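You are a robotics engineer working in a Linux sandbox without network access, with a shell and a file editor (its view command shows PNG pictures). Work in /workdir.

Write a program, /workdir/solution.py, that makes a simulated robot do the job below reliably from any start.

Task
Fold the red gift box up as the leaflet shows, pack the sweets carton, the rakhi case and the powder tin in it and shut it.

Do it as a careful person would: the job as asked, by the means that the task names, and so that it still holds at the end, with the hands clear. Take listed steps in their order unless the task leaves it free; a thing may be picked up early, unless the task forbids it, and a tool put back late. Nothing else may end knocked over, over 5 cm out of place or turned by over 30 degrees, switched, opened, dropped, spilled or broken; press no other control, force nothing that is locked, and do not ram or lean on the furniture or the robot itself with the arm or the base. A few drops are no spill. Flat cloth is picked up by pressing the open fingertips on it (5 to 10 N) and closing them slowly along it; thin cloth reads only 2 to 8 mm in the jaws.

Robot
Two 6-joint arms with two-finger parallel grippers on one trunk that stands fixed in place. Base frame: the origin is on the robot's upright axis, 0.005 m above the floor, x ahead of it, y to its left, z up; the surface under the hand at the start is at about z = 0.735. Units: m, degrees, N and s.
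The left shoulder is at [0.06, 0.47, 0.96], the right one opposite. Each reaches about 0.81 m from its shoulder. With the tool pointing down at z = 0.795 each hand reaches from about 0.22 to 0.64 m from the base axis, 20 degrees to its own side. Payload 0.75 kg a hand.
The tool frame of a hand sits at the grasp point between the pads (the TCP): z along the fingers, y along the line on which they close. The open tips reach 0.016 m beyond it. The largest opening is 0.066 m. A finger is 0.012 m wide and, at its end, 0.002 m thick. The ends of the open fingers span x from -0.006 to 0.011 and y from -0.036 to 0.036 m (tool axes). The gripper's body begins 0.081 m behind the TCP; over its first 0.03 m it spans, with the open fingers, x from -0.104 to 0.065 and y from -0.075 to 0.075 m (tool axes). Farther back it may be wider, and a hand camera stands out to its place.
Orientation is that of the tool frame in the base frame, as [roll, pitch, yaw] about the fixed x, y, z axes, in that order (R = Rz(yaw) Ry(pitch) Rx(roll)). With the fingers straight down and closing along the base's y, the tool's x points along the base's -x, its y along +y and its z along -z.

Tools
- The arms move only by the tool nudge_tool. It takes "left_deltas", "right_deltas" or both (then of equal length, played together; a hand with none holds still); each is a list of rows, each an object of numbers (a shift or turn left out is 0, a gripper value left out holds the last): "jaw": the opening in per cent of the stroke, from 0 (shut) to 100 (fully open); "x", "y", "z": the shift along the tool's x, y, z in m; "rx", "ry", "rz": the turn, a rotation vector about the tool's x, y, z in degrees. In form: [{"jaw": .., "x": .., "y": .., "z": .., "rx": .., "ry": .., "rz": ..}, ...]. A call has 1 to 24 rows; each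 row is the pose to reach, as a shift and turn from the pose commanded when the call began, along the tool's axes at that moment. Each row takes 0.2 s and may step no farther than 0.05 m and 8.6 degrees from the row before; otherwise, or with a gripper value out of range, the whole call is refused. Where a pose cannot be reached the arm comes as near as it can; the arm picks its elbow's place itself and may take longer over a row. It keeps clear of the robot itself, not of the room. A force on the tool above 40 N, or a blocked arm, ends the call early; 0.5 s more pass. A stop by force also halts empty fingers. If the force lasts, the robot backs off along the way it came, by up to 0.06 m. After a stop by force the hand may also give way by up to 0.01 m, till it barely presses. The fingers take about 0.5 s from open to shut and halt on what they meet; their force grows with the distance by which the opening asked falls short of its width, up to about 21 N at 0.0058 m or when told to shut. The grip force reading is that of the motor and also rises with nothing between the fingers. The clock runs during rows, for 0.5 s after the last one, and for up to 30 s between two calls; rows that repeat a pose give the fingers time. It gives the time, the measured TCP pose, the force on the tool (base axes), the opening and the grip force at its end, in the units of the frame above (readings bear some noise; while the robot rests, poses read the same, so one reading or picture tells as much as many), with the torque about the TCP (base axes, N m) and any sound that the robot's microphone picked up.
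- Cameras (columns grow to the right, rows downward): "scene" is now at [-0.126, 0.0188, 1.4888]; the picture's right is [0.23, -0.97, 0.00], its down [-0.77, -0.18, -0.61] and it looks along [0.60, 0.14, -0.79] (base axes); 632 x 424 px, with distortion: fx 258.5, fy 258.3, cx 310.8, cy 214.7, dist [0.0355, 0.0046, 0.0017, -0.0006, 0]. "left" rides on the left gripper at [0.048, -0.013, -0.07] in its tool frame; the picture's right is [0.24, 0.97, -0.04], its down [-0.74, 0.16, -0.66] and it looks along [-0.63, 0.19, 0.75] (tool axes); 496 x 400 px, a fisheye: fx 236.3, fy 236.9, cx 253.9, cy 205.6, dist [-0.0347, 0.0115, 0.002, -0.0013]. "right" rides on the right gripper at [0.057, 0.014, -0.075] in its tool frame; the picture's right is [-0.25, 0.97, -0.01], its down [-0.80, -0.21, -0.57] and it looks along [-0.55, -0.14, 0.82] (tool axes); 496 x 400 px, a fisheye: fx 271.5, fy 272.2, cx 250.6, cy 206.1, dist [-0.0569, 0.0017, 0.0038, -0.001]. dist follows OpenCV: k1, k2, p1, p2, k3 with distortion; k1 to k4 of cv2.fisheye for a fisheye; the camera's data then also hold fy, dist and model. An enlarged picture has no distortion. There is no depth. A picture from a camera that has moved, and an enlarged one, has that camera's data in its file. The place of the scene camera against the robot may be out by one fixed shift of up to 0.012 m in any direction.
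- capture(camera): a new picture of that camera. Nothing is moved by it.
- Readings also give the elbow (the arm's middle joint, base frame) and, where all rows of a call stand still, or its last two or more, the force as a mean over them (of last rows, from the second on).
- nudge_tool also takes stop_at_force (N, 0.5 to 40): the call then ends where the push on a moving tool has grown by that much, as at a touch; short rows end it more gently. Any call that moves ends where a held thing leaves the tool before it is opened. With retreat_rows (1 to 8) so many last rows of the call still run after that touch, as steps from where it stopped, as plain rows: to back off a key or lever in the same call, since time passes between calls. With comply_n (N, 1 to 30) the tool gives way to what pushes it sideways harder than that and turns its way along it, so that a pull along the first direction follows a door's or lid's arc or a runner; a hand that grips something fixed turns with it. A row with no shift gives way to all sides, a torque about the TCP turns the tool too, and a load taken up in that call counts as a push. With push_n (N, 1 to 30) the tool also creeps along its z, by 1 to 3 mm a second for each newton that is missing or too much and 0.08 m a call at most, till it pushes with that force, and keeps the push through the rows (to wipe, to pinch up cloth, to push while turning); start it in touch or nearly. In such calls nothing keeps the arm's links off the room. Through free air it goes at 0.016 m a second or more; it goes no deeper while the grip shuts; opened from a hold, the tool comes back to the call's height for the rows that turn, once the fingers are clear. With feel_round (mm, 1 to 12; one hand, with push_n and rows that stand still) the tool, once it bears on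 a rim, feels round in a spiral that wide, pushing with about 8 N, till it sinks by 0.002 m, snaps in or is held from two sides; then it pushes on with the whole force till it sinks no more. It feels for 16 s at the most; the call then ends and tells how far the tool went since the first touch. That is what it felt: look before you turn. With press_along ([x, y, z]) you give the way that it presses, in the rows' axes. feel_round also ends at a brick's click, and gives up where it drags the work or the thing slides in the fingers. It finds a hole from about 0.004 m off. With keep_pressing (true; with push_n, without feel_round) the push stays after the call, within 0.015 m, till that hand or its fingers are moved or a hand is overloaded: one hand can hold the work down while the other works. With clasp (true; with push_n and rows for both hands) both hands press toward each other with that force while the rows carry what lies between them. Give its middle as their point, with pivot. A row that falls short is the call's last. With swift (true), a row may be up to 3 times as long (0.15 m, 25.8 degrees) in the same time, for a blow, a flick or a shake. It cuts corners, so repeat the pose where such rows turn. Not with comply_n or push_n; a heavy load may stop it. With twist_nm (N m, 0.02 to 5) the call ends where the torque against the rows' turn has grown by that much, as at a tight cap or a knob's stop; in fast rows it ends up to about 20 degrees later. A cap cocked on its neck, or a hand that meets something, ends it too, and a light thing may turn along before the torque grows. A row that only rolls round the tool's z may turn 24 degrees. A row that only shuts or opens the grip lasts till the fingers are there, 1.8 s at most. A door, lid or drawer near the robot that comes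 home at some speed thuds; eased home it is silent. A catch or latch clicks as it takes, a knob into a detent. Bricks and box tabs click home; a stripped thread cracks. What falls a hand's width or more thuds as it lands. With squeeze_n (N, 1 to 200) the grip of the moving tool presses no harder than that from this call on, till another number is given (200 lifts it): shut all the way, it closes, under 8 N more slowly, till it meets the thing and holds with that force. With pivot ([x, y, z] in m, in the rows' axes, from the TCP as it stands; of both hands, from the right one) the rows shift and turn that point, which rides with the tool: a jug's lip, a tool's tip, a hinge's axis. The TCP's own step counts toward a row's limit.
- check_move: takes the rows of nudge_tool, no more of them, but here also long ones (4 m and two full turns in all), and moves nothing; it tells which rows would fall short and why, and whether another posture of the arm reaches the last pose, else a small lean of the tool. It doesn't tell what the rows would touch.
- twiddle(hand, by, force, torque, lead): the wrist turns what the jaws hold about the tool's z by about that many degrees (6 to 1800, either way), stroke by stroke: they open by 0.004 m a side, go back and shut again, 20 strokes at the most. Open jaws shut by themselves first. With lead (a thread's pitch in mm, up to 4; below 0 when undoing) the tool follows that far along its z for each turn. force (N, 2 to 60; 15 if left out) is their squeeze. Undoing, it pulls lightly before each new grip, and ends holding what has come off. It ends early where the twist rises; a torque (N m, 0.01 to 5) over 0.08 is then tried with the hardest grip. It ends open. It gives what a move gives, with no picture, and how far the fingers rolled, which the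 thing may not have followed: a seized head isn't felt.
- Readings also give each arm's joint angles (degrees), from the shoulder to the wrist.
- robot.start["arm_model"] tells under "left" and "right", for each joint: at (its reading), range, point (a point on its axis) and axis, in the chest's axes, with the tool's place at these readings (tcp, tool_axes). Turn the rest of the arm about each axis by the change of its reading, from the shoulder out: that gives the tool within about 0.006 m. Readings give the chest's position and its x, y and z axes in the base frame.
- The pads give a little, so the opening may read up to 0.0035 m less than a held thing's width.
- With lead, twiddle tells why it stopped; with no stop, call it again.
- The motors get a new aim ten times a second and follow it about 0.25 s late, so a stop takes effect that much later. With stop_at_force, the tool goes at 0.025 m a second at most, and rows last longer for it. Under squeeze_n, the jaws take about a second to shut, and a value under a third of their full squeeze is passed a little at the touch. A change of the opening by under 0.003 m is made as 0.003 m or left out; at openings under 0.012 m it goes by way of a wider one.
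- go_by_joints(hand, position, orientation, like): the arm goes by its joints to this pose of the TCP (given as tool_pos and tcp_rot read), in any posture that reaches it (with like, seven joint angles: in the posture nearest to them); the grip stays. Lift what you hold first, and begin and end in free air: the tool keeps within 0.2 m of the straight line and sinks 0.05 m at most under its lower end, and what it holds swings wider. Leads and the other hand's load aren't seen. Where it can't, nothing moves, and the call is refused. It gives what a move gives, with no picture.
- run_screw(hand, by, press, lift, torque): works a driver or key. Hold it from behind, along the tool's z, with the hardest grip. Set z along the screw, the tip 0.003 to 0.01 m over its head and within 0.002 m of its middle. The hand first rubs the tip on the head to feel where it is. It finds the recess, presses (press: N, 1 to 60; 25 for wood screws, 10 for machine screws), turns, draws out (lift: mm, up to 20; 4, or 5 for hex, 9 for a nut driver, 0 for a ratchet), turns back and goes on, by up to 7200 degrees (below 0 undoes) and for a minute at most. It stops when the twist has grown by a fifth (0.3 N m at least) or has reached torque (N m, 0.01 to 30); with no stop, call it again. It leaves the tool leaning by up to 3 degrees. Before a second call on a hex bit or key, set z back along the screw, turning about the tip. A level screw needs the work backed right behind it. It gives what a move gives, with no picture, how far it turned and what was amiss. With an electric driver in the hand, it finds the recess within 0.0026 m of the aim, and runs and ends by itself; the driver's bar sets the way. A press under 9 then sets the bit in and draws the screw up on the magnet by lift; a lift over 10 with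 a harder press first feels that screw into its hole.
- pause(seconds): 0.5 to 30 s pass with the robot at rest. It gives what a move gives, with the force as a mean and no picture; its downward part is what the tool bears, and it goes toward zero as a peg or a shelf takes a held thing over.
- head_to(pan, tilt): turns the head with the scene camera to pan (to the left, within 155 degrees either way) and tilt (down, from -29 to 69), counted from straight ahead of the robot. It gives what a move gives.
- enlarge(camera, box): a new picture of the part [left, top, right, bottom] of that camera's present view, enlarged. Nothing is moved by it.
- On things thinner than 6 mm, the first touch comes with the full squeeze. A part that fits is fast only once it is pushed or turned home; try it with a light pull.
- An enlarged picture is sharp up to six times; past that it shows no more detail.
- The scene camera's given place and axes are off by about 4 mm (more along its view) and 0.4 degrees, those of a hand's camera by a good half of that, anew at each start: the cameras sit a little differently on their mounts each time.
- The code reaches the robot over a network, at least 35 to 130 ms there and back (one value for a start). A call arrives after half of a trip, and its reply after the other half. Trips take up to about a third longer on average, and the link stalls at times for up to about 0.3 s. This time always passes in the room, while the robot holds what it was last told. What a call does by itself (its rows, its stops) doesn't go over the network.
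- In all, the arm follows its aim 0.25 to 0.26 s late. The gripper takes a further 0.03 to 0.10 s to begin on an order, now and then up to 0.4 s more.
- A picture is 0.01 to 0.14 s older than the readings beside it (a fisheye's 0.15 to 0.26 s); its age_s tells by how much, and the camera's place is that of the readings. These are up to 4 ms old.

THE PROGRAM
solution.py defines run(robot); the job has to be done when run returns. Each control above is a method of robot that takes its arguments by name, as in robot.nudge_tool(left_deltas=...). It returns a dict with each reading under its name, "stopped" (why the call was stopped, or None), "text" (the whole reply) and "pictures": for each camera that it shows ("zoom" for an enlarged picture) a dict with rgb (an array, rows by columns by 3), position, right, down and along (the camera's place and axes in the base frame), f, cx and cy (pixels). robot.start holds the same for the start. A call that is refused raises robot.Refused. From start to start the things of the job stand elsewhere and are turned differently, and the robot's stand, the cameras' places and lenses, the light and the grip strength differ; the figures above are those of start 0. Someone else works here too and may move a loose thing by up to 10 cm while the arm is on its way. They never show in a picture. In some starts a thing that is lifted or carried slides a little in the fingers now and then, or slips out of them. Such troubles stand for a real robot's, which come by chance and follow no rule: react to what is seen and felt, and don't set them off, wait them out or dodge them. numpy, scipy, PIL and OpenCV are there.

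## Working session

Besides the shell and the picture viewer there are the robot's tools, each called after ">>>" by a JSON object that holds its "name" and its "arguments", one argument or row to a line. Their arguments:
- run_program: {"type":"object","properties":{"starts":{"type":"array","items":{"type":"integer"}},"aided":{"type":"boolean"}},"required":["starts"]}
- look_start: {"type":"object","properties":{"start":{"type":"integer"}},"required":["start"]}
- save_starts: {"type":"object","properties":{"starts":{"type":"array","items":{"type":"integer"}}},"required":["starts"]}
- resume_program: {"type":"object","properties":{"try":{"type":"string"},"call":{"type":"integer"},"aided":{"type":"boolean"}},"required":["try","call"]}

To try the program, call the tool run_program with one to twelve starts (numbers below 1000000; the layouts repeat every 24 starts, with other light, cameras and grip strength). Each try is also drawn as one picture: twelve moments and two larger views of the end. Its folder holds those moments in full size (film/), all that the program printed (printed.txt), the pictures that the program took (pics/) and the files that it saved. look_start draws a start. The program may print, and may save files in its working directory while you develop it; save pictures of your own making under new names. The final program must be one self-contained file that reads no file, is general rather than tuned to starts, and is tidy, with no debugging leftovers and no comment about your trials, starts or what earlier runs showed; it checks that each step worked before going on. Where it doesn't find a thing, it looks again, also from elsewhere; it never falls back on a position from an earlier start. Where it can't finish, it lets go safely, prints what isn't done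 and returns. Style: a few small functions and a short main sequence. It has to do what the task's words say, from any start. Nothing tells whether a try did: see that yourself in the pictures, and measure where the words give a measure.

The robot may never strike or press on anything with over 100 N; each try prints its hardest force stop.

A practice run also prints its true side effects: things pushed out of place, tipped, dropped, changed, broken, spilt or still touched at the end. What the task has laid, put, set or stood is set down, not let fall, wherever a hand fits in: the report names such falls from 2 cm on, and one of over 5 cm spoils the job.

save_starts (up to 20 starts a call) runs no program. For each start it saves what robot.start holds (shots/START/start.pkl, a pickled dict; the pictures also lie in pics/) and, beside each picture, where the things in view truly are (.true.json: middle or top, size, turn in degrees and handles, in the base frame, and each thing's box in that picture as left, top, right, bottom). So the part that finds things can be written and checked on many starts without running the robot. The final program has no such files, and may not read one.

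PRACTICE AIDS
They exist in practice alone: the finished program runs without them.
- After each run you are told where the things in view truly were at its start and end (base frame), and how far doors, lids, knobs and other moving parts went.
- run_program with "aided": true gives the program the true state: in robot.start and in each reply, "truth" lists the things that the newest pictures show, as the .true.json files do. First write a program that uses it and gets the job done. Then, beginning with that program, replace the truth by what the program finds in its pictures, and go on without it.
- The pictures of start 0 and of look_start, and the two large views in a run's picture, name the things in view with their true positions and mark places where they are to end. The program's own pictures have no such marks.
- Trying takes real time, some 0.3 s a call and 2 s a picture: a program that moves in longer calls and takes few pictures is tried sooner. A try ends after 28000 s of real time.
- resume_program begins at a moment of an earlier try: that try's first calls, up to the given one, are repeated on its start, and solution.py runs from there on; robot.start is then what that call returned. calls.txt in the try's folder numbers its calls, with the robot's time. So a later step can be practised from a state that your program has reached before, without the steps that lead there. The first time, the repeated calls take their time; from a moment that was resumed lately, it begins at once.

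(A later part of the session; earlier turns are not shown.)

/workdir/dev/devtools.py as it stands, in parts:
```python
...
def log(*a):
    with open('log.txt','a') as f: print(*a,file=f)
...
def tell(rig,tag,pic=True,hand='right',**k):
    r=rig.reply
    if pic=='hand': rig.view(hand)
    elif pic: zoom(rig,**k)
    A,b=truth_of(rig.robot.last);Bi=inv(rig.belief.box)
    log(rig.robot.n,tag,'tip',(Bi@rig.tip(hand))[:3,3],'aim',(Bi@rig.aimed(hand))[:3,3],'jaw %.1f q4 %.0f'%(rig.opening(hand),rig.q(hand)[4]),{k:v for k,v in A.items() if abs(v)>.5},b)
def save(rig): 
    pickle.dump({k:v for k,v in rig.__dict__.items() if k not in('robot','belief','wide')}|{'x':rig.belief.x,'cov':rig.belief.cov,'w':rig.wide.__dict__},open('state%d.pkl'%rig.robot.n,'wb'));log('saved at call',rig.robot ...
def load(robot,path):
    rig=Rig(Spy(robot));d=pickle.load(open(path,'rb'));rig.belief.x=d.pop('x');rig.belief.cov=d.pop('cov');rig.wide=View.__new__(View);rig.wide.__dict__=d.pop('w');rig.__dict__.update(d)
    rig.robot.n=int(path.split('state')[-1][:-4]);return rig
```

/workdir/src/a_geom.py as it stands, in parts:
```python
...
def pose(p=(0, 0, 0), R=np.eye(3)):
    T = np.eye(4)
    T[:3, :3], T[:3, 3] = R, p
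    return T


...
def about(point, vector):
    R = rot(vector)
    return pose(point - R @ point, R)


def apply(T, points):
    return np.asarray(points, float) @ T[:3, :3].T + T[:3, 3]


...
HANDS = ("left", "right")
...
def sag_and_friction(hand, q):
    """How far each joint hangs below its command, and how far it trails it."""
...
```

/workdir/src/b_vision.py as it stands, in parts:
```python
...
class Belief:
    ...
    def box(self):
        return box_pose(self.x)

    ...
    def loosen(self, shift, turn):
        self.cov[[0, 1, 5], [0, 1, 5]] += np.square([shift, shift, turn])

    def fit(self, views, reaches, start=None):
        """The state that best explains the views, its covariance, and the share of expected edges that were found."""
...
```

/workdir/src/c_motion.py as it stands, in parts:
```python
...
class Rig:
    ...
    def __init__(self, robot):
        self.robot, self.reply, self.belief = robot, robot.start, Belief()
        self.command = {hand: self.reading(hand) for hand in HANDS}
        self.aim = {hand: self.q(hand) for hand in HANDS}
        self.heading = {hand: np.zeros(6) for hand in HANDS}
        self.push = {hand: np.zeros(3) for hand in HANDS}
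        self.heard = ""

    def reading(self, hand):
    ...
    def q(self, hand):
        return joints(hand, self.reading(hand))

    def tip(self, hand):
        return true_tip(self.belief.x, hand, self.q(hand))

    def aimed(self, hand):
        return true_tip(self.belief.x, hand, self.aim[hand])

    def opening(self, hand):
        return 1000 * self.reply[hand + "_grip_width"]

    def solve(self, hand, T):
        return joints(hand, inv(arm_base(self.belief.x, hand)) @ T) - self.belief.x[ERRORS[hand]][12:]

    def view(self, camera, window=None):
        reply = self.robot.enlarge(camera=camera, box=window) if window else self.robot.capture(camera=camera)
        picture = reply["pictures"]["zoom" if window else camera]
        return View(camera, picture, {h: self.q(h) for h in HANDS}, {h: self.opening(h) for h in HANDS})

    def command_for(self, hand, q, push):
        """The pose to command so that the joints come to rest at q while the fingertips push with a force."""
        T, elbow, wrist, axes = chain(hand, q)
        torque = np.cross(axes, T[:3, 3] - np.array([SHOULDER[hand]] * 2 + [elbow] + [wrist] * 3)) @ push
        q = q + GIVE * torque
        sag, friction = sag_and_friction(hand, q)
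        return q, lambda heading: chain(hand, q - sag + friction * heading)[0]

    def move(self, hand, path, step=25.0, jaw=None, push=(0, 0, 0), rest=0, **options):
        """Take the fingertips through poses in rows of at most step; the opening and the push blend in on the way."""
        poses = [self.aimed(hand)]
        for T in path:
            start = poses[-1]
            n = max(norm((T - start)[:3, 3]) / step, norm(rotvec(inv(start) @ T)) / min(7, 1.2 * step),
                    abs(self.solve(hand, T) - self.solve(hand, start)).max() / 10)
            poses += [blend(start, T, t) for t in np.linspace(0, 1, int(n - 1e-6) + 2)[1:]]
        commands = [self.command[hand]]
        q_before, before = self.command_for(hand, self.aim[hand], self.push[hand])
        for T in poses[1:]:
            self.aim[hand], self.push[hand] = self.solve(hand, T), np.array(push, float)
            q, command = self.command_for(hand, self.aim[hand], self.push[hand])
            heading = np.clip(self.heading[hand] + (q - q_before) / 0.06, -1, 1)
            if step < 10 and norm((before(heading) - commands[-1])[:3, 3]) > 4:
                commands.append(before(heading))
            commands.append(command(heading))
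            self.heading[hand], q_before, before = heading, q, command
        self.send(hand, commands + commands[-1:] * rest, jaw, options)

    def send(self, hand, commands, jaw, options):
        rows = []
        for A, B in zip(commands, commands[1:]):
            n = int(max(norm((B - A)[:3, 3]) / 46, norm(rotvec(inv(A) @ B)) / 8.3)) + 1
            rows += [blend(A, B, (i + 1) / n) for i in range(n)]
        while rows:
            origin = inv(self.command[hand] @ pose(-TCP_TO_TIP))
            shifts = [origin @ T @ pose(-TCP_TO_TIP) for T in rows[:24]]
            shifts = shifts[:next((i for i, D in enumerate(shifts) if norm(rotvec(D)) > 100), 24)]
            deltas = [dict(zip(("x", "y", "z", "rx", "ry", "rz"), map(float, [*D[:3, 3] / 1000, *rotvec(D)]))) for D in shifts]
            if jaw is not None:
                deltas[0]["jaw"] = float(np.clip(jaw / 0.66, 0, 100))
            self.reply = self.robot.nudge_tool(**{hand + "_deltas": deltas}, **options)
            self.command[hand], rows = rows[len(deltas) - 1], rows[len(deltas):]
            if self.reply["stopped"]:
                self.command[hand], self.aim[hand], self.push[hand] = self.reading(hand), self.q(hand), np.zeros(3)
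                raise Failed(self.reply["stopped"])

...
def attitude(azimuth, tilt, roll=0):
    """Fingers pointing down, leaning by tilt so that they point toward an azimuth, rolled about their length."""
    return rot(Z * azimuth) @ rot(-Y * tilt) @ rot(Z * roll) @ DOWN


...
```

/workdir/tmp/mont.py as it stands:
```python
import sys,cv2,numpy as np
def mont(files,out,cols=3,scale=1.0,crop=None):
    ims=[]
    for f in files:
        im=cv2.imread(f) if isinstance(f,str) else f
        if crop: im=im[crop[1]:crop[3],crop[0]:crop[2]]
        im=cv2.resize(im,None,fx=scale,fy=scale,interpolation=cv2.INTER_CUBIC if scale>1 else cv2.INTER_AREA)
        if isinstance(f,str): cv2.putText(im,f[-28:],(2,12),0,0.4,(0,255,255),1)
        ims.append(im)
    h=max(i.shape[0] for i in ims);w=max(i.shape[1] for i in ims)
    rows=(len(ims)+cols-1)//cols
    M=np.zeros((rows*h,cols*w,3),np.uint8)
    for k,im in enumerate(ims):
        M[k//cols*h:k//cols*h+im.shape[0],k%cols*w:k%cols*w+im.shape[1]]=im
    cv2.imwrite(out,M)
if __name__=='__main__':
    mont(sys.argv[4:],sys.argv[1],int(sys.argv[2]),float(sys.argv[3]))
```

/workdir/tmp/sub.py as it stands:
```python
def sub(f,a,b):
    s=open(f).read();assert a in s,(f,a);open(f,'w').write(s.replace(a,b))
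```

```bash
cd /workdir && python3 -c "
import json
d=json.load(open('shots/0/pics/000_scene.true.json'))
for t in d['things']: print(t)
"; ls runs/002_start0/pics runs/003_start0/pics
```

```text
{'name': 'red gift box', 'centre': [0.392, -0.141, 0.736], 'size': [0.182, 0.149, 0.002], 'yaw': -170.0, 'tilt': 0, 'foot_top_z': [0.735, 0.737], 'box': [371, 219, 424, 268]}
{'name': 'sweets carton', 'centre': [0.325, 0.17, 0.755], 'size': [0.114, 0.054, 0.02], 'yaw': 86.0, 'tilt': 1, 'foot_top_z': [0.744, 0.766], 'box': [282, 225, 320, 249]}
{'name': 'red gift box inside', 'top': [0.392, -0.143, 0.737], 'size': [0.156, 0.116], 'yaw': -170.0}
{'name': 'rakhi case', 'centre': [0.399, 0.114, 0.754], 'size': [0.056, 0.056, 0.017], 'yaw': 105.0, 'tilt': 1, 'foot_top_z': [0.745, 0.764], 'box': [313, 215, 331, 231]}
{'name': 'powder tin', 'centre': [0.504, 0.105, 0.755], 'size': [0.046, 0.046, 0.018], 'yaw': 9.0, 'tilt': 1, 'foot_top_z': [0.745, 0.764], 'box': [324, 195, 336, 207]}
{'name': 'small project board', 'centre': [0.41, 0.135, 0.741], 'size': [0.162, 0.267, 0.01], 'yaw': 84.0, 'tilt': 1, 'foot_top_z': [0.735, 0.746], 'box': [280, 189, 348, 260]}
{'name': 'red gift box back wall', 'centre': [0.41, -0.241, 0.736], 'moves': 'turns', 'axis': [-0.98, -0.18, 0.0], 'pivot': [0.405, -0.215, 0.736], 'now': 0.0, 'shut_open': [90.0, 0.0], 'box': [413, 221, 442, 269]}
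{'name': 'red gift box inner wall', 'centre': [0.364, 0.013, 0.736], 'handles': [[0.361, 0.031, 0.736]], 'moves': 'turns', 'axis': [0.98, 0.18, 0.0], 'pivot': [0.369, -0.012, 0.736], 'now': -0.0, 'shut_open': [90.0, 0.0], 'box': [340, 219, 357, 264]}
{'name': 'red gift box lid', 'centre': [0.427, -0.336, 0.736], 'moves': 'turns', 'axis': [-0.98, -0.18, 0.0], 'pivot': [0.414, -0.266, 0.736], 'now': -0.0, 'shut_open': [90.0, 0.0], 'box': [428, 222, 489, 271]}
{'name': 'red gift box wall top', 'centre': [0.369, -0.014, 0.736], 'moves': 'turns', 'axis': [0.98, 0.18, 0.0], 'pivot': [0.37, -0.017, 0.736], 'now': -0.1, 'shut_open': [90.0, 0.0], 'box': [355, 219, 359, 264]}
{'name': 'red gift box left back ear', 'centre': [0.524, -0.219, 0.736], 'handles': [[0.518, -0.242, 0.736]], 'moves': 'turns', 'axis': [-0.98, -0.18, 0.0], 'pivot': [0.52, -0.192, 0.736], 'now': 0.0, 'shut_open': [90.0, 0.0], 'box': [410, 210, 428, 221]}
{'name': 'red gift box right back ear', 'centre': [0.295, -0.26, 0.736], 'handles': [[0.302, -0.281, 0.736]], 'moves': 'turns', 'axis': [-0.98, -0.18, 0.0], 'pivot': [0.289, -0.233, 0.736], 'now': 0.0, 'shut_open': [90.0, 0.0], 'box': [424, 269, 446, 284]}
{'name': 'red gift box front wall', 'centre': [0.374, -0.042, 0.736], 'moves': 'turns', 'axis': [0.98, 0.18, 0.0], 'pivot': [0.379, -0.068, 0.736], 'now': 0.0, 'shut_open': [90.0, 0.0], 'box': [356, 218, 376, 265]}
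{'name': 'red gift box left side', 'centre': [0.507, -0.121, 0.736], 'moves': 'turns', 'axis': [0.18, -0.98, 0.0], 'pivot': [0.481, -0.125, 0.736], 'now': 0.1, 'shut_open': [90.0, 0.0], 'box': [370, 208, 413, 221]}
{'name': 'red gift box left lid wing', 'centre': [0.533, -0.321, 0.736], 'handles': [[0.552, -0.33, 0.736]], 'moves': 'turns', 'axis': [0.18, -0.98, 0.0], 'pivot': [0.513, -0.321, 0.736], 'now': 0.0, 'shut_open': [90.0, 0.0], 'box': [430, 213, 468, 224]}
{'name': 'red gift box right side', 'centre': [0.277, -0.162, 0.736], 'moves': 'turns', 'axis': [-0.18, 0.98, 0.0], 'pivot': [0.302, -0.157, 0.736], 'now': -0.0, 'shut_open': [90.0, 0.0], 'box': [377, 265, 427, 284]}
runs/002_start0/pics:
000_left.json
000_left.png
000_right.json
000_right.png
000_scene.json
000_scene.png
001_zoom.json
001_zoom.png
002_zoom.json
002_zoom.png
003_zoom.json
003_zoom.png
005_zoom.json
005_zoom.png
006_zoom.json
006_zoom.png
007_zoom.json
007_zoom.png
008_zoom.json
008_zoom.png
009_zoom.json
009_zoom.png
010_zoom.json
010_zoom.png

runs/003_start0/pics:
000_left.json
000_left.png
000_right.json
000_right.png
000_scene.json
000_scene.png
006_right.json
006_right.png
009_right.json
009_right.png
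011_right.json
011_right.png
013_right.json
013_right.png
016_right.json
016_right.png
018_right.json
018_right.png
020_right.json
020_right.png
023_right.json
023_right.png
025_right.json
025_right.png
028_right.json
028_right.png
030_right.json
030_right.png
032_right.json
032_right.png
034_right.json
034_right.png
037_right.json
037_right.png
040_right.json
040_right.png
043_right.json
043_right.png
045_right.json
045_right.png
048_right.json
048_right.png
050_right.json
050_right.png
052_right.json
052_right.png
055_right.json
055_right.png
057_right.json
057_right.png
```

View /workdir/runs/002_start0/pics/005_zoom.png

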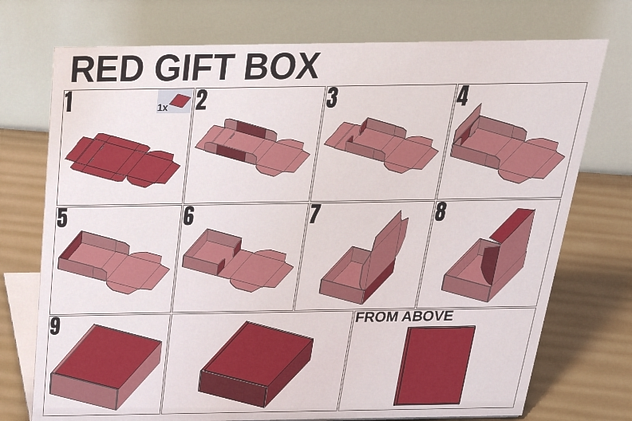

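```bash
cd /workdir && cat > dev/e3.py <<'E'
def run(robot):
    rig=load(robot,'/workdir/runs/007_start0/state34.pkl');B=rig.belief.box;h='right'
    R=attitude(0,0,-90)
    rig.move(h,[B@pose([-60,0,160],R),B@pose([-117,0,40],R),B@pose([-117,0,12],R)],jaw=66,step=30)
    piv=np.array([-87,0,1.5])
    rig.move(h,[B@about(piv,Y*-1.3)@pose([-117,0,1],R)],step=3,push=(0,0,-6));tell(rig,'press',False)
    rig.move(h,[B@about(piv,Y*-1.3)@pose([-115,0,1],R)],step=3,push=(0,0,-6),jaw=30,squeeze_n=4,rest=5);tell(rig,'squeeze','hand')
    for a in(15,30,45,55):
        rig.move(h,[B@about(piv,Y*a)@pose([-115,0,1],R)],step=3,push=(0,0,-6));tell(rig,a,'hand')
    rig.move(h,[B@about(piv,Y*a)@pose([-120,0,5],R)],step=3,jaw=66,rest=3)
    rig.move(h,[B@about(piv,Y*a)@pose([-120,0,40],R)],step=8);tell(rig,'free','hand')
    rig.move(h,[B@pose([-115,0,70],R)],step=15);save(rig)
    rig.move(h,[B@pose([-115,0,10],R)],step=8);tell(rig,'astride','hand')
    for j in (50,40,30,20,10,0):
        rig.move(h,[B@pose([-88-j/2,0,1],R)],step=3,push=(0,0,-6),jaw=j,squeeze_n=4,rest=2);tell(rig,j,'hand')
    save(rig)
    piv=np.array([-91,0,.75])
    for a in(0,10,20,30,40):
        rig.move(h,[B@about(piv,Y*a)@pose([-91,0,4],R)],step=3,jaw=0,squeeze_n=200);tell(rig,a,'hand')
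        rig.move(h,[B@about(piv,Y*a)@pose([-91,0,4],R)],step=3,jaw=66,rest=3);tell(rig,'open','hand')
E
./mk dev/e3.py
```

```text
(no output)
```

>>> {"name": "resume_program", "arguments": {
  "try": "007_start0",
  "call": 34,
  "aided": true
}}

```text
start 0: the program ran to its end; ended at 120 s after 50 calls; force stops 0; side effects: none; picture: runs/011_start0/film.png
truly, at the start (base frame, m): red gift box middle [0.392, -0.141, 0.736], turned -170.0 degrees; sweets carton middle [0.325, 0.17, 0.755], turned 86.0 degrees; red gift box inside top [0.392, -0.143, 0.737], turned -170.0 degrees; rakhi case middle [0.399, 0.114, 0.754], turned 105.0 degrees; powder tin middle [0.504, 0.105, 0.755], turned 9.0 degrees; small project board middle [0.41, 0.135, 0.741], turned 84.0 degrees; red gift box back wall middle [0.41, -0.241, 0.736], turned to 0.0 degrees (shut 90.0, open 0.0); red gift box inner wall middle [0.364, 0.013, 0.736], turned to -0.0 degrees (shut 90.0, open 0.0); red gift box lid middle [0.427, -0.336, 0.736], turned to -0.0 degrees (shut 90.0, open 0.0); red gift box wall top middle [0.369, -0.014, 0.736], turned to -0.1 degrees (shut 90.0, open 0.0); red gift box left back ear middle [0.524, -0.219, 0.736], turned to 0.0 degrees (shut 90.0, open 0.0); red gift box right back ear middle [0.295, -0.26, 0.736], turned to 0.0 degrees (shut 90.0, open 0.0); red gift box front wall middle [0.374, -0.042, 0.736], turned to 0.0 degrees (shut 90.0, open 0.0); red gift box left side middle [0.507, -0.121, 0.736], turned to 0.1 degrees (shut 90.0, open 0.0); red gift box left lid wing middle [0.533, -0.321, 0.736], turned to 0.0 degrees (shut 90.0, open 0.0); red gift box right side middle [0.277, -0.162, 0.736], turned to -0.0 degrees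 (shut 90.0, open 0.0)
truly, at the end (base frame, m): red gift box middle [0.451, -0.122, 0.736], turned -172.0 degrees; sweets carton middle [0.336, 0.172, 0.754], turned 93.0 degrees; red gift box inside top [0.451, -0.124, 0.737], turned -172.0 degrees; rakhi case middle [0.417, 0.127, 0.753], turned 113.0 degrees; powder tin middle [0.523, 0.132, 0.753], turned 17.0 degrees; red gift box right side middle [0.335, -0.138, 0.736], turned to -0.0 degrees (shut 90.0, open 0.0); red gift box right back ear middle [0.349, -0.237, 0.736], turned to 0.7 degrees (shut 90.0, open 0.0); red gift box right front ear middle [0.321, -0.038, 0.736], turned to 0.9 degrees (shut 90.0, open 0.0); red gift box back wall middle [0.464, -0.222, 0.736], turned to -0.0 degrees (shut 90.0, open 0.0); red gift box right lid wing middle [0.371, -0.336, 0.736], turned to 0.8 degrees (shut 90.0, open 0.0); red gift box front wall middle [0.437, -0.023, 0.736], turned to 0.1 degrees (shut 90.0, open 0.0); red gift box wall top middle [0.433, 0.006, 0.736], turned to -0.1 degrees (shut 90.0, open 0.0); red gift box inner wall middle [0.429, 0.033, 0.736], turned to -0.1 degrees (shut 90.0, open 0.0); red gift box lid middle [0.478, -0.318, 0.736], turned to 0.0 degrees (shut 90.0, open 0.0); red gift box left side middle [0.567, -0.106, 0.736], turned to 0.1 degrees (shut 90.0, open 0.0); red gift box left back ear middle [0.58, -0.206, 0.736], turned to 0.1 degrees (shut 90.0, open 0.0)
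truly, parts that move: red gift box back wall turns from 90 (shut) to 0 (open) degrees: 0 at the start, -0.8 to 0 on the way, -0 at the end; red gift box inner wall turns from 90 (shut) to 0 (open) degrees: -0 at the start, -0.9 to -0 on the way, -0.1 at the end; red gift box lid turns from 90 (shut) to 0 (open) degrees: -0 at the start, -0 to -0 on the way, 0 at the end; red gift box wall top turns from 90 (shut) to 0 (open) degrees: -0.1 at the start, -1.1 to -0 on the way, -0.1 at the end; red gift box left back ear turns from 90 (shut) to 0 (open) degrees: 0 at the start, 0 to 0.1 on the way, 0.1 at the end; red gift box right back ear turns from 90 (shut) to 0 (open) degrees: 0 at the start, 0 to 0.7 on the way, 0.7 at the end; red gift box front wall turns from 90 (shut) to 0 (open) degrees: 0 at the start, -2.9 to 0.5 on the way, 0.1 at the end; red gift box left side turns from 90 (shut) to 0 (open) degrees: 0.1 at the start, 0.1 to 0.2 on the way, 0.1 at the end
```

```bash
cd /workdir && cat $(ls -d runs/*|tail -1)/log.txt
```

```text
36 press tip [-121.8   -1.5    0.1] aim [-117.    -0.     0.3] jaw 64.8 q4 34 {} ([0.392, -0.141, 0.736], 10.0, 0)
38 squeeze tip [-116.1   -1.     0.3] aim [-115.    -0.     0.4] jaw 52.8 q4 34 {} ([0.392, -0.141, 0.736], 10.0, 0)
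40 15 tip [-115.1    0.5    6.6] aim [-114.2    0.     8.3] jaw 34.3 q4 52 {} ([0.389, -0.141, 0.736], 9.0, 0)
42 30 tip [-115.1    0.8   11.4] aim [-111.5    0.    15.1] jaw 31.1 q4 70 {} ([0.389, -0.141, 0.736], 9.0, 0)
44 45 tip [-109.8    0.7   16.2] aim [-107.2   -0.    20.9] jaw 31.1 q4 88 {} ([0.389, -0.141, 0.736], 9.0, 0)
46 55 tip [-106.7   -0.3   19.6] aim [-103.5    0.    24.1] jaw 31.1 q4 100 {} ([0.389, -0.141, 0.736], 9.0, 0)
49 free tip [-80.2   4.6  50.3] aim [-74.4  -0.   50.6] jaw 65.8 q4 108 {'back': -0.8, 'front': -2.9, 'rim': -1.1, 'inner': -0.9} ([0.42, -0.128, 0.75], 11.0, 5)
saved at call 50
52 astride tip [-118.3    0.8    9.3] aim [-115.   -0.   10.] jaw 66.1 q4 36 {'near front ear': 1.0, 'near wing': 0.8} ([0.422, -0.136, 0.736], 9.0, 0)
54 50 tip [-116.1   -0.8    0.8] aim [-113.   -0.    1.] jaw 49.7 q4 35 {'near front ear': 1.0, 'near wing': 0.8} ([0.423, -0.135, 0.736], 9.0, 0)
56 40 tip [-111.2   -0.1    1. ] aim [-108.   -0.    1.] jaw 38.8 q4 36 {'near front ear': 1.0, 'near wing': 0.8} ([0.423, -0.135, 0.736], 9.0, 0)
58 30 tip [-107.    0.    1.] aim [-103.    0.    1.] jaw 28.7 q4 37 {'near front ear': 1.0, 'near wing': 0.8} ([0.422, -0.135, 0.736], 9.0, 0)
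60 20 tip [-102.8    1.     1. ] aim [-98.  -0.   1.] jaw 21.3 q4 37 {'near front ear': 1.0, 'near wing': 0.8} ([0.422, -0.134, 0.736], 9.0, 0)
62 10 tip [-97.3   1.2   1. ] aim [-93.   0.   1.] jaw 11.2 q4 37 {'near front ear': 1.0, 'near wing': 0.8} ([0.423, -0.133, 0.736], 9.0, 0)
64 0 tip [-93.3   2.3   1. ] aim [-88.  -0.   1.] jaw 0.0 q4 38 {'near front ear': 1.0, 'near wing': 0.8} ([0.421, -0.132, 0.736], 9.0, 0)
saved at call 64
66 0 tip [-95.7  -0.1   3.4] aim [-91.  -0.   4.] jaw 0.0 q4 37 {'near front ear': 1.0, 'near wing': 0.8} ([0.421, -0.132, 0.736], 9.0, 0)
68 open tip [-96.4  -0.7   3.7] aim [-91.   0.   4.] jaw 66.1 q4 38 {'near front ear': 1.0, 'near wing': 0.8} ([0.421, -0.132, 0.736], 9.0, 0)
70 10 tip [-92.8   1.9   3.7] aim [-90.4   0.    4. ] jaw 0.0 q4 48 {'near front ear': 1.0, 'near wing': 0.8} ([0.421, -0.132, 0.736], 9.0, 0)
72 open tip [-93.6   4.5   6.9] aim [-90.4  -0.    4. ] jaw 65.5 q4 49 {'near front ear': 1.0, 'near wing': 0.8} ([0.437, -0.127, 0.736], 9.0, 0)
74 20 tip [-91.8   1.7   3.6] aim [-89.9   0.    3.8] jaw 0.0 q4 60 {'near front ear': 1.0, 'near wing': 0.8} ([0.433, -0.127, 0.736], 10.0, 0)
76 open tip [-94.9   7.4  12.4] aim [-89.9  -0.    3.8] jaw 63.0 q4 62 {'near front ear': 1.0, 'near wing': 0.8} ([0.452, -0.123, 0.736], 8.0, 0)
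78 30 tip [-91.3   1.3   3. ] aim [-89.4  -0.    3.6] jaw 0.0 q4 72 {'near front ear': 0.9, 'near wing': 0.8} ([0.442, -0.125, 0.736], 9.0, 0)
80 open tip [-98.4   7.5  17. ] aim [-89.4  -0.    3.6] jaw 59.5 q4 74 {'near back ear': 0.7, 'near front ear': 0.9, 'near wing': 0.8} ([0.457, -0.121, 0.736], 7.0, 0)
82 40 tip [-91.    2.    3.3] aim [-88.9  -0.    3.2] jaw 0.0 q4 84 {'near back ear': 0.7, 'near front ear': 0.9, 'near wing': 0.8} ([0.451, -0.122, 0.736], 8.0, 0)
84 open tip [-105.1    2.    17.8] aim [-88.9  -0.    3.2] jaw 50.8 q4 88 {'near back ear': 0.7, 'near front ear': 0.9, 'near wing': 0.8} ([0.451, -0.122, 0.736], 8.0, 0)
```

```bash
cd /workdir && d=$(ls -d runs/*|tail -1); f=($(ls $d/pics/*right.png)); python3 tmp/mont.py tmp/m.png 3 1 runs/010_start0/pics/056_right.png runs/010_start0/pics/058_right.png runs/010_start0/pics/065_right.png ${f[0]} ${f[1]} ${f[5]}
```

```text
(no output)
```

View /workdir/tmp/m.png

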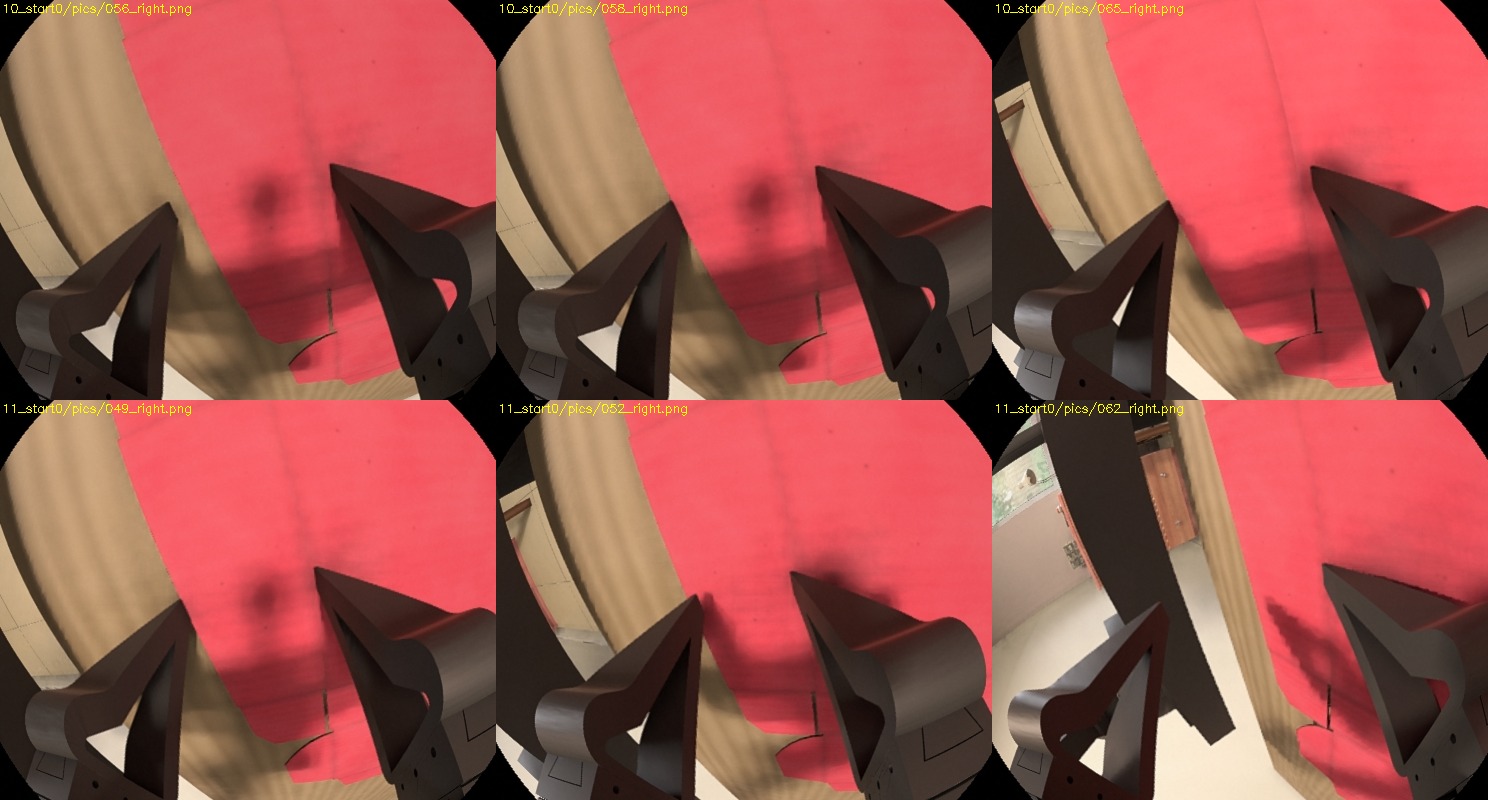

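```bash
cd /workdir && cat tmp/lay.py && python3 tmp/lay.py
```

```text
import sys;sys.path.insert(0,'tmp')
from cal import *
ims=[]
for i in range(12):
    s=pickle.load(open('shots/%d/start.pkl'%i,'rb'));pic=s['pictures']['scene'];k=400
    xs=np.arange(.9,.1,-1/k);ys=np.arange(.55,-.8,-1/k);P=np.zeros((len(xs),len(ys),3));P[...,0]=xs[:,None];P[...,1]=ys;P[...,2]=.745
    im=samp(pic['rgb'],project(pic,apply(inv(campose(pic)),P)))[...,::-1].copy()
    for y,c in((.47,(255,0,0)),(-.47,(0,160,0))):
        for r in(.6,.73): cv2.circle(im,(int((.55-y)*k),int((.9-.06)*k)),int(r*k),c)
    cv2.putText(im,str(i),(5,25),0,.8,(0,0,0),2);ims.append(im)
mont(ims,'tmp/m.png',3,1)
```

View /workdir/tmp/m.png

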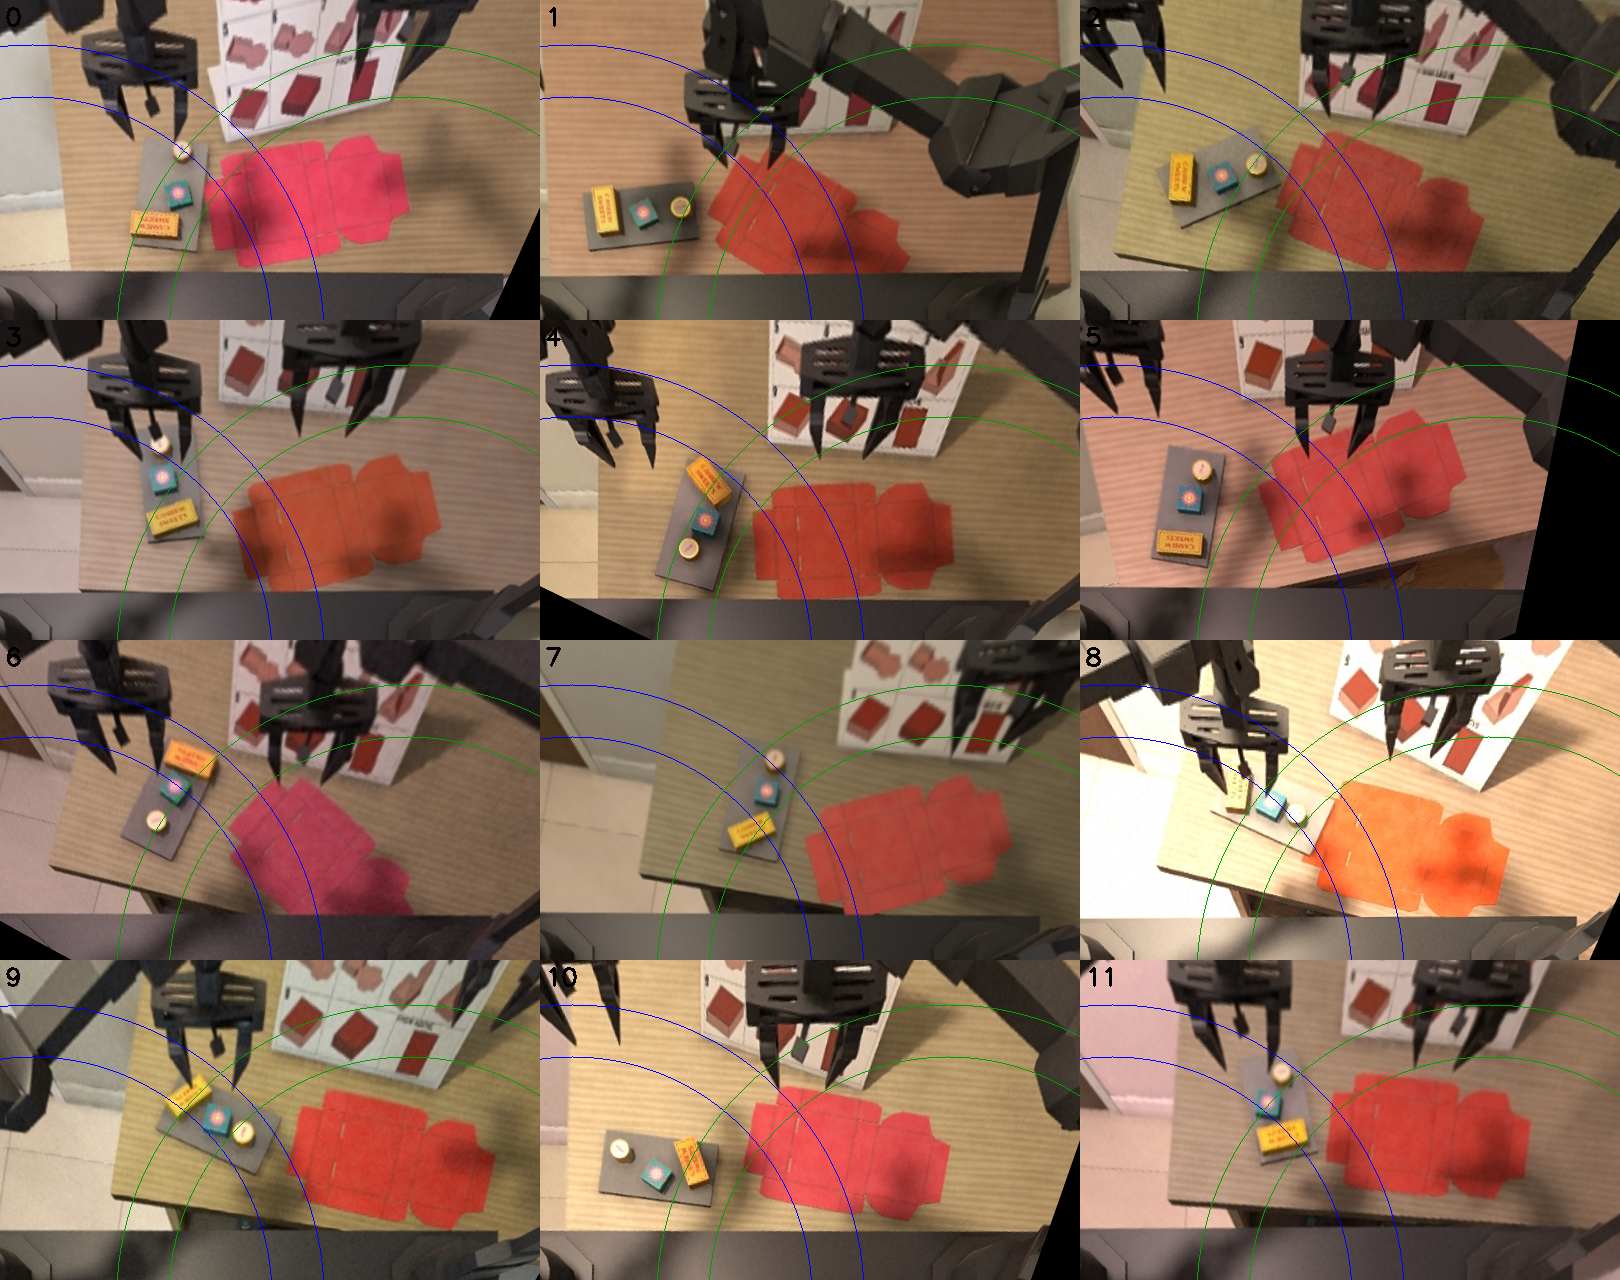

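```bash
cd /workdir && cat tmp/sub.py && python3 - <<'E'
import sys;sys.path.insert(0,'tmp')
from sub import sub
f='src/c_motion.py'
sub(f,'''        self.push = {hand: np.zeros(3) for hand in HANDS}
''','''        self.push = {hand: np.zeros(3) for hand in HANDS}
        self.bias = {hand: np.zeros(6) for hand in HANDS}
''')
sub(f,'q - sag + friction * heading)[0]','q - sag + friction * heading + self.bias[hand])[0]')
sub(f,'''    def send(self''','''    def settle(self, hand, within=0.7):
        """In free air, correct the command until the fingertips are where they should be."""
        goal = self.aimed(hand)
        for _ in range(3):
            if norm((self.tip(hand) - goal)[:3, 3]) < within:
                break
            self.bias[hand] += self.aim[hand] - self.q(hand)
            self.aim[hand] = self.q(hand)
            self.move(hand, [goal], step=9)

    def send(self''')
E
cat > dev/e3.py <<'E'
def run(robot):
    rig=load(robot,'/workdir/runs/007_start0/state34.pkl');B=rig.belief.box;h='right'
    R=attitude(0,0,-90)
    def at(a,j,x=-84,z=1.5): return B@about(np.array([x,0,z]),Y*a)@pose([x-j/2,0,z],R)
    rig.move(h,[B@pose([-60,0,160],R),B@pose([-117,0,40],R),at(-1.3,66,z=8)],jaw=66,step=30)
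    tell(rig,'hover',False);log((rig.q(h)-rig.aim[h]).round(2).tolist(),rig.heading[h])
    rig.settle(h);tell(rig,'settled',False);log((rig.q(h)-rig.aim[h]).round(2).tolist(),rig.heading[h],rig.bias[h].round(2).tolist())
    rig.move(h,[at(-1.3,66)],step=3,push=(0,0,-8));tell(rig,'press',False)
    rig.move(h,[at(-1.3,59)],step=3,push=(0,0,-8),jaw=45,squeeze_n=4,rest=5);tell(rig,'squeeze','hand')
    for a in(5,15,30,45,52):
        rig.move(h,[at(a,59-a/20)],step=3,push=(0,0,-8));tell(rig,a,'hand')
    rig.move(h,[at(a,66)],step=3,jaw=66,rest=3,push=(0,0,-8));tell(rig,'open','hand')
    rig.move(h,[at(a,66,z=20)],step=8)
    rig.move(h,[at(0,66,z=55)],step=15);tell(rig,'above','hand');save(rig)
    rig.move(h,[at(0,66,z=8,x=-86)],step=8);rig.settle(h);tell(rig,'astride','hand')
    for j in (50,40,30,20,10,0):
        rig.move(h,[at(0,max(j,rig.opening(h)-10),x=-86)],step=3,push=(0,0,-8),jaw=j,squeeze_n=4,rest=2);tell(rig,j,'hand')
    save(rig)
E
./mk dev/e3.py
```

```text
def sub(f,a,b):
    s=open(f).read();assert a in s,(f,a);open(f,'w').write(s.replace(a,b))
```

>>> {"name": "resume_program", "arguments": {
  "try": "007_start0",
  "call": 34,
  "aided": true
}}

```text
start 0: the program ran to its end; ended at 100 s after 39 calls; force stops 0; side effects: gift right side is still touched; picture: runs/012_start0/film.png
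truly, at the start (base frame, m): red gift box middle [0.392, -0.141, 0.736], turned -170.0 degrees; sweets carton middle [0.325, 0.17, 0.755], turned 86.0 degrees; red gift box inside top [0.392, -0.143, 0.737], turned -170.0 degrees; rakhi case middle [0.399, 0.114, 0.754], turned 105.0 degrees; powder tin middle [0.504, 0.105, 0.755], turned 9.0 degrees; small project board middle [0.41, 0.135, 0.741], turned 84.0 degrees; red gift box back wall middle [0.41, -0.241, 0.736], turned to 0.0 degrees (shut 90.0, open 0.0); red gift box inner wall middle [0.364, 0.013, 0.736], turned to -0.0 degrees (shut 90.0, open 0.0); red gift box lid middle [0.427, -0.336, 0.736], turned to -0.0 degrees (shut 90.0, open 0.0); red gift box wall top middle [0.369, -0.014, 0.736], turned to -0.1 degrees (shut 90.0, open 0.0); red gift box left back ear middle [0.524, -0.219, 0.736], turned to 0.0 degrees (shut 90.0, open 0.0); red gift box right back ear middle [0.295, -0.26, 0.736], turned to 0.0 degrees (shut 90.0, open 0.0); red gift box front wall middle [0.374, -0.042, 0.736], turned to 0.0 degrees (shut 90.0, open 0.0); red gift box left side middle [0.507, -0.121, 0.736], turned to 0.1 degrees (shut 90.0, open 0.0); red gift box left lid wing middle [0.533, -0.321, 0.736], turned to 0.0 degrees (shut 90.0, open 0.0); red gift box right side middle [0.277, -0.162, 0.736], turned to -0.0 degrees (shut 90.0, open 0.0)
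truly, at the end (base frame, m): red gift box middle [0.392, -0.139, 0.736], turned -171.0 degrees; sweets carton middle [0.325, 0.171, 0.755], turned 86.0 degrees; red gift box inside top [0.392, -0.14, 0.737], turned -171.0 degrees; rakhi case middle [0.4, 0.115, 0.754], turned 106.0 degrees; powder tin middle [0.506, 0.108, 0.755], turned 10.0 degrees; red gift box right side middle [0.276, -0.158, 0.736], turned to 0.0 degrees (shut 90.0, open 0.0); red gift box right back ear middle [0.293, -0.257, 0.736], turned to 0.0 degrees (shut 90.0, open 0.0); red gift box right front ear middle [0.26, -0.058, 0.736], turned to 0.0 degrees (shut 90.0, open 0.0); red gift box back wall middle [0.408, -0.238, 0.736], turned to 0.0 degrees (shut 90.0, open 0.0); red gift box front wall middle [0.375, -0.04, 0.736], turned to 0.0 degrees (shut 90.0, open 0.0); red gift box wall top middle [0.37, -0.012, 0.736], turned to -0.0 degrees (shut 90.0, open 0.0); red gift box inner wall middle [0.366, 0.016, 0.736], turned to -0.0 degrees (shut 90.0, open 0.0); red gift box right lid wing middle [0.319, -0.355, 0.736], turned to 0.0 degrees (shut 90.0, open 0.0); red gift box left side middle [0.507, -0.12, 0.736], turned to 0.1 degrees (shut 90.0, open 0.0); red gift box lid middle [0.424, -0.334, 0.736], turned to -0.0 degrees (shut 90.0, open 0.0); red gift box left back ear middle [0.523, -0.218, 0.736], turned to 0.0 degrees (shut 90.0, open 0.0)
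truly, parts that move: red gift box back wall turns from 90 (shut) to 0 (open) degrees: 0 at the start, 0 to 0 on the way, 0 at the end; red gift box inner wall turns from 90 (shut) to 0 (open) degrees: -0 at the start, -0 to -0 on the way, -0 at the end; red gift box lid turns from 90 (shut) to 0 (open) degrees: -0 at the start, -0 to -0 on the way, -0 at the end; red gift box wall top turns from 90 (shut) to 0 (open) degrees: -0.1 at the start, -0.1 to -0 on the way, -0 at the end; red gift box left back ear turns from 90 (shut) to 0 (open) degrees: 0 at the start, 0 to 0 on the way, 0 at the end; red gift box right back ear turns from 90 (shut) to 0 (open) degrees: 0 at the start, 0 to 0 on the way, 0 at the end; red gift box front wall turns from 90 (shut) to 0 (open) degrees: 0 at the start, 0 to 0 on the way, 0 at the end; red gift box left side turns from 90 (shut) to 0 (open) degrees: 0.1 at the start, 0.1 to 0.1 on the way, 0.1 at the end
```

```bash
cd /workdir && cat $(ls -d runs/*|tail -1)/log.txt
```

```text
35 hover tip [-119.8    0.3    7. ] aim [-117.    -0.     7.3] jaw 66.1 q4 34 {} ([0.392, -0.141, 0.736], 10.0, 0)
[0.21, -0.1, 0.28, 0.37, -0.05, -0.14] [ 1.  1.  1. -1. -1.  1.]
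38 settled tip [-115.8    0.5    7.8] aim [-117.    -0.     7.3] jaw 66.1 q4 35 {} ([0.392, -0.141, 0.736], 10.0, 0)
[-0.12, 0.06, -0.28, 0.16, 0.22, -0.41] [-1.   1.  -1.  -1.   1.   0.1] [-0.56, 0.22, -0.55, 0.03, 0.54, -0.64]
39 press tip [-118.3   -3.7    0.6] aim [-117.     0.     0.8] jaw 65.1 q4 34 {} ([0.392, -0.141, 0.736], 10.0, 0)
41 squeeze tip [-113.9   -3.4    0.7] aim [-113.5   -0.     0.8] jaw 56.3 q4 35 {} ([0.392, -0.141, 0.736], 10.0, 0)
43 5 tip [-110.2   -2.6    3. ] aim [-113.3    0.     4.1] jaw 44.8 q4 41 {} ([0.391, -0.141, 0.736], 10.0, 0)
45 15 tip [-109.3   -2.9    7.3] aim [-112.1   -0.     9. ] jaw 44.8 q4 53 {} ([0.391, -0.141, 0.736], 10.0, 0)
47 30 tip [-106.7   -2.8   13.4] aim [-108.9   -0.    15.9] jaw 44.4 q4 71 {} ([0.391, -0.141, 0.736], 10.0, 0)
49 45 tip [-102.8   -2.6   18.2] aim [-104.1   -0.    21.6] jaw 44.1 q4 89 {} ([0.391, -0.141, 0.736], 10.0, 0)
51 52 tip [-100.4   -2.6   20.2] aim [-101.4    0.    23.7] jaw 44.1 q4 97 {} ([0.391, -0.141, 0.736], 10.0, 0)
53 open tip [-103.8   -0.9   28.1] aim [-104.3    0.    27.5] jaw 64.8 q4 98 {} ([0.392, -0.14, 0.736], 10.0, 0)
56 above tip [-116.6    0.3   55.3] aim [-117.   -0.   55.] jaw 66.1 q4 44 {} ([0.392, -0.14, 0.736], 10.0, 0)
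saved at call 56
61 astride tip [-119.6   -0.6    8. ] aim [-119.   -0.    8.] jaw 66.1 q4 36 {} ([0.392, -0.14, 0.736], 10.0, 0)
63 50 tip [-115.8   -2.3    1. ] aim [-114.1   -0.     1.5] jaw 47.9 q4 36 {} ([0.392, -0.14, 0.736], 10.0, 0)
65 40 tip [-111.7   -1.7    1.2] aim [-106.     0.     1.5] jaw 39.9 q4 37 {} ([0.393, -0.139, 0.736], 10.0, 0)
67 30 tip [-107.2   -1.6    1.2] aim [-101.     0.     1.5] jaw 31.5 q4 37 {} ([0.393, -0.139, 0.736], 10.0, 0)
69 20 tip [-101.6   -1.4    1.2] aim [-96.8   0.    1.5] jaw 20.3 q4 37 {} ([0.393, -0.139, 0.736], 10.0, 0)
71 10 tip [-96.3  -1.6   1.1] aim [-91.2   0.    1.5] jaw 10.1 q4 38 {} ([0.393, -0.139, 0.736], 10.0, 0)
73 0 tip [-93.   -0.9   1. ] aim [-86.1  -0.    1.5] jaw 0.0 q4 38 {} ([0.392, -0.139, 0.736], 9.0, 0)
saved at call 73
```

```bash
cd /workdir && python3 - <<'E'
import sys;sys.path.insert(0,'tmp')
from sub import sub
f='src/c_motion.py'
sub(f,'''        for T in poses[1:]:
            self.aim[hand], self.push[hand] = self.solve(hand, T), np.array(push, float)
''','''        stages = [(T, self.push[hand] if norm(push) else push) for T in poses[1:]]
        for T, force in stages + [(poses[-1], push)] * (not np.allclose(stages[-1][1], push)):
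            self.aim[hand], self.push[hand] = self.solve(hand, T), np.array(force, float)
''')
sub(f,'''            self.bias[hand] += self.aim[hand] - self.q(hand)
            self.aim[hand] = self.q(hand)
''','''            friction = sag_and_friction(hand, self.q(hand))[1]
            lead = self.aim[hand] - self.q(hand) + friction * self.heading[hand]
            self.heading[hand] = np.clip(lead / friction, -1, 1)
            self.bias[hand] += lead - friction * self.heading[hand]
            self.aim[hand] = self.q(hand)
''')
sub(f,'''    def command_for''','''    def look(self, *cameras, shift=3, turn=1):
        self.belief.loosen(shift, turn)
        self.belief.x, self.belief.cov, share = self.belief.fit([self.view(c) for c in cameras], (20, 10, 5, 3, 2))
        return share

    def command_for''')
E
cat > dev/e4.py <<'E'
def run(robot):
    rig=load(robot,'/workdir/runs/007_start0/state34.pkl');h='right'
    R=attitude(0,0,-90)
    def at(a,j,x=-84,z=1.5): return rig.belief.box@about(np.array([x,0,z]),Y*a)@pose([x-j/2,0,z],R)
    def fing():
        T=inv(rig.belief.box)@rig.tip(h);j=rig.opening(h);p=apply(T,[(0,j/2,0),(0,-j/2,0)]);p=p[p[:,0].argsort()]
        return '[%.1f %.1f|%.1f %.1f y%.1f F%.1f]'%(p[0,0],p[0,2],p[1,0],p[1,2],p[0,1],rig.reply['right_grasp_force'])
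    rig.move(h,[at(0,66,-30,160),at(0,66,z=40)],jaw=66,step=30)
    for t,P,sq,j in((-1.3,8,5,54),(-1.3,8,2,45),(-1.3,8,1,45),(-2,8,2,45),(-2,14,2,45),(-2,14,4,45),(-3,8,2,45),(-3,14,1,45),(-2,14,2,0),(-2,14,200,56)):
        rig.move(h,[at(t,66,z=8)],jaw=66,step=5);s=rig.look(h);rig.move(h,[at(t,66,z=6)],step=5);o=[fing()];rig.settle(h);o+=[fing()]
        rig.move(h,[at(t,66)],step=3,push=(0,0,-P));o+=[fing()]
        rig.move(h,[at(t,59)],step=3,push=(0,0,-P),jaw=j,squeeze_n=sq,rest=5);o+=[fing()]
        for a in(3,10):
            rig.move(h,[at(a,59)],step=3,push=(0,0,-8));o+=[fing()]
        rig.move(h,[at(a,66)],step=3,jaw=66,rest=2)
        log(t,P,sq,j,'%.2f'%s,rig.belief.x[[0,1,5]],*o)
E
./mk dev/e4.py
```

```text
(no output)
```

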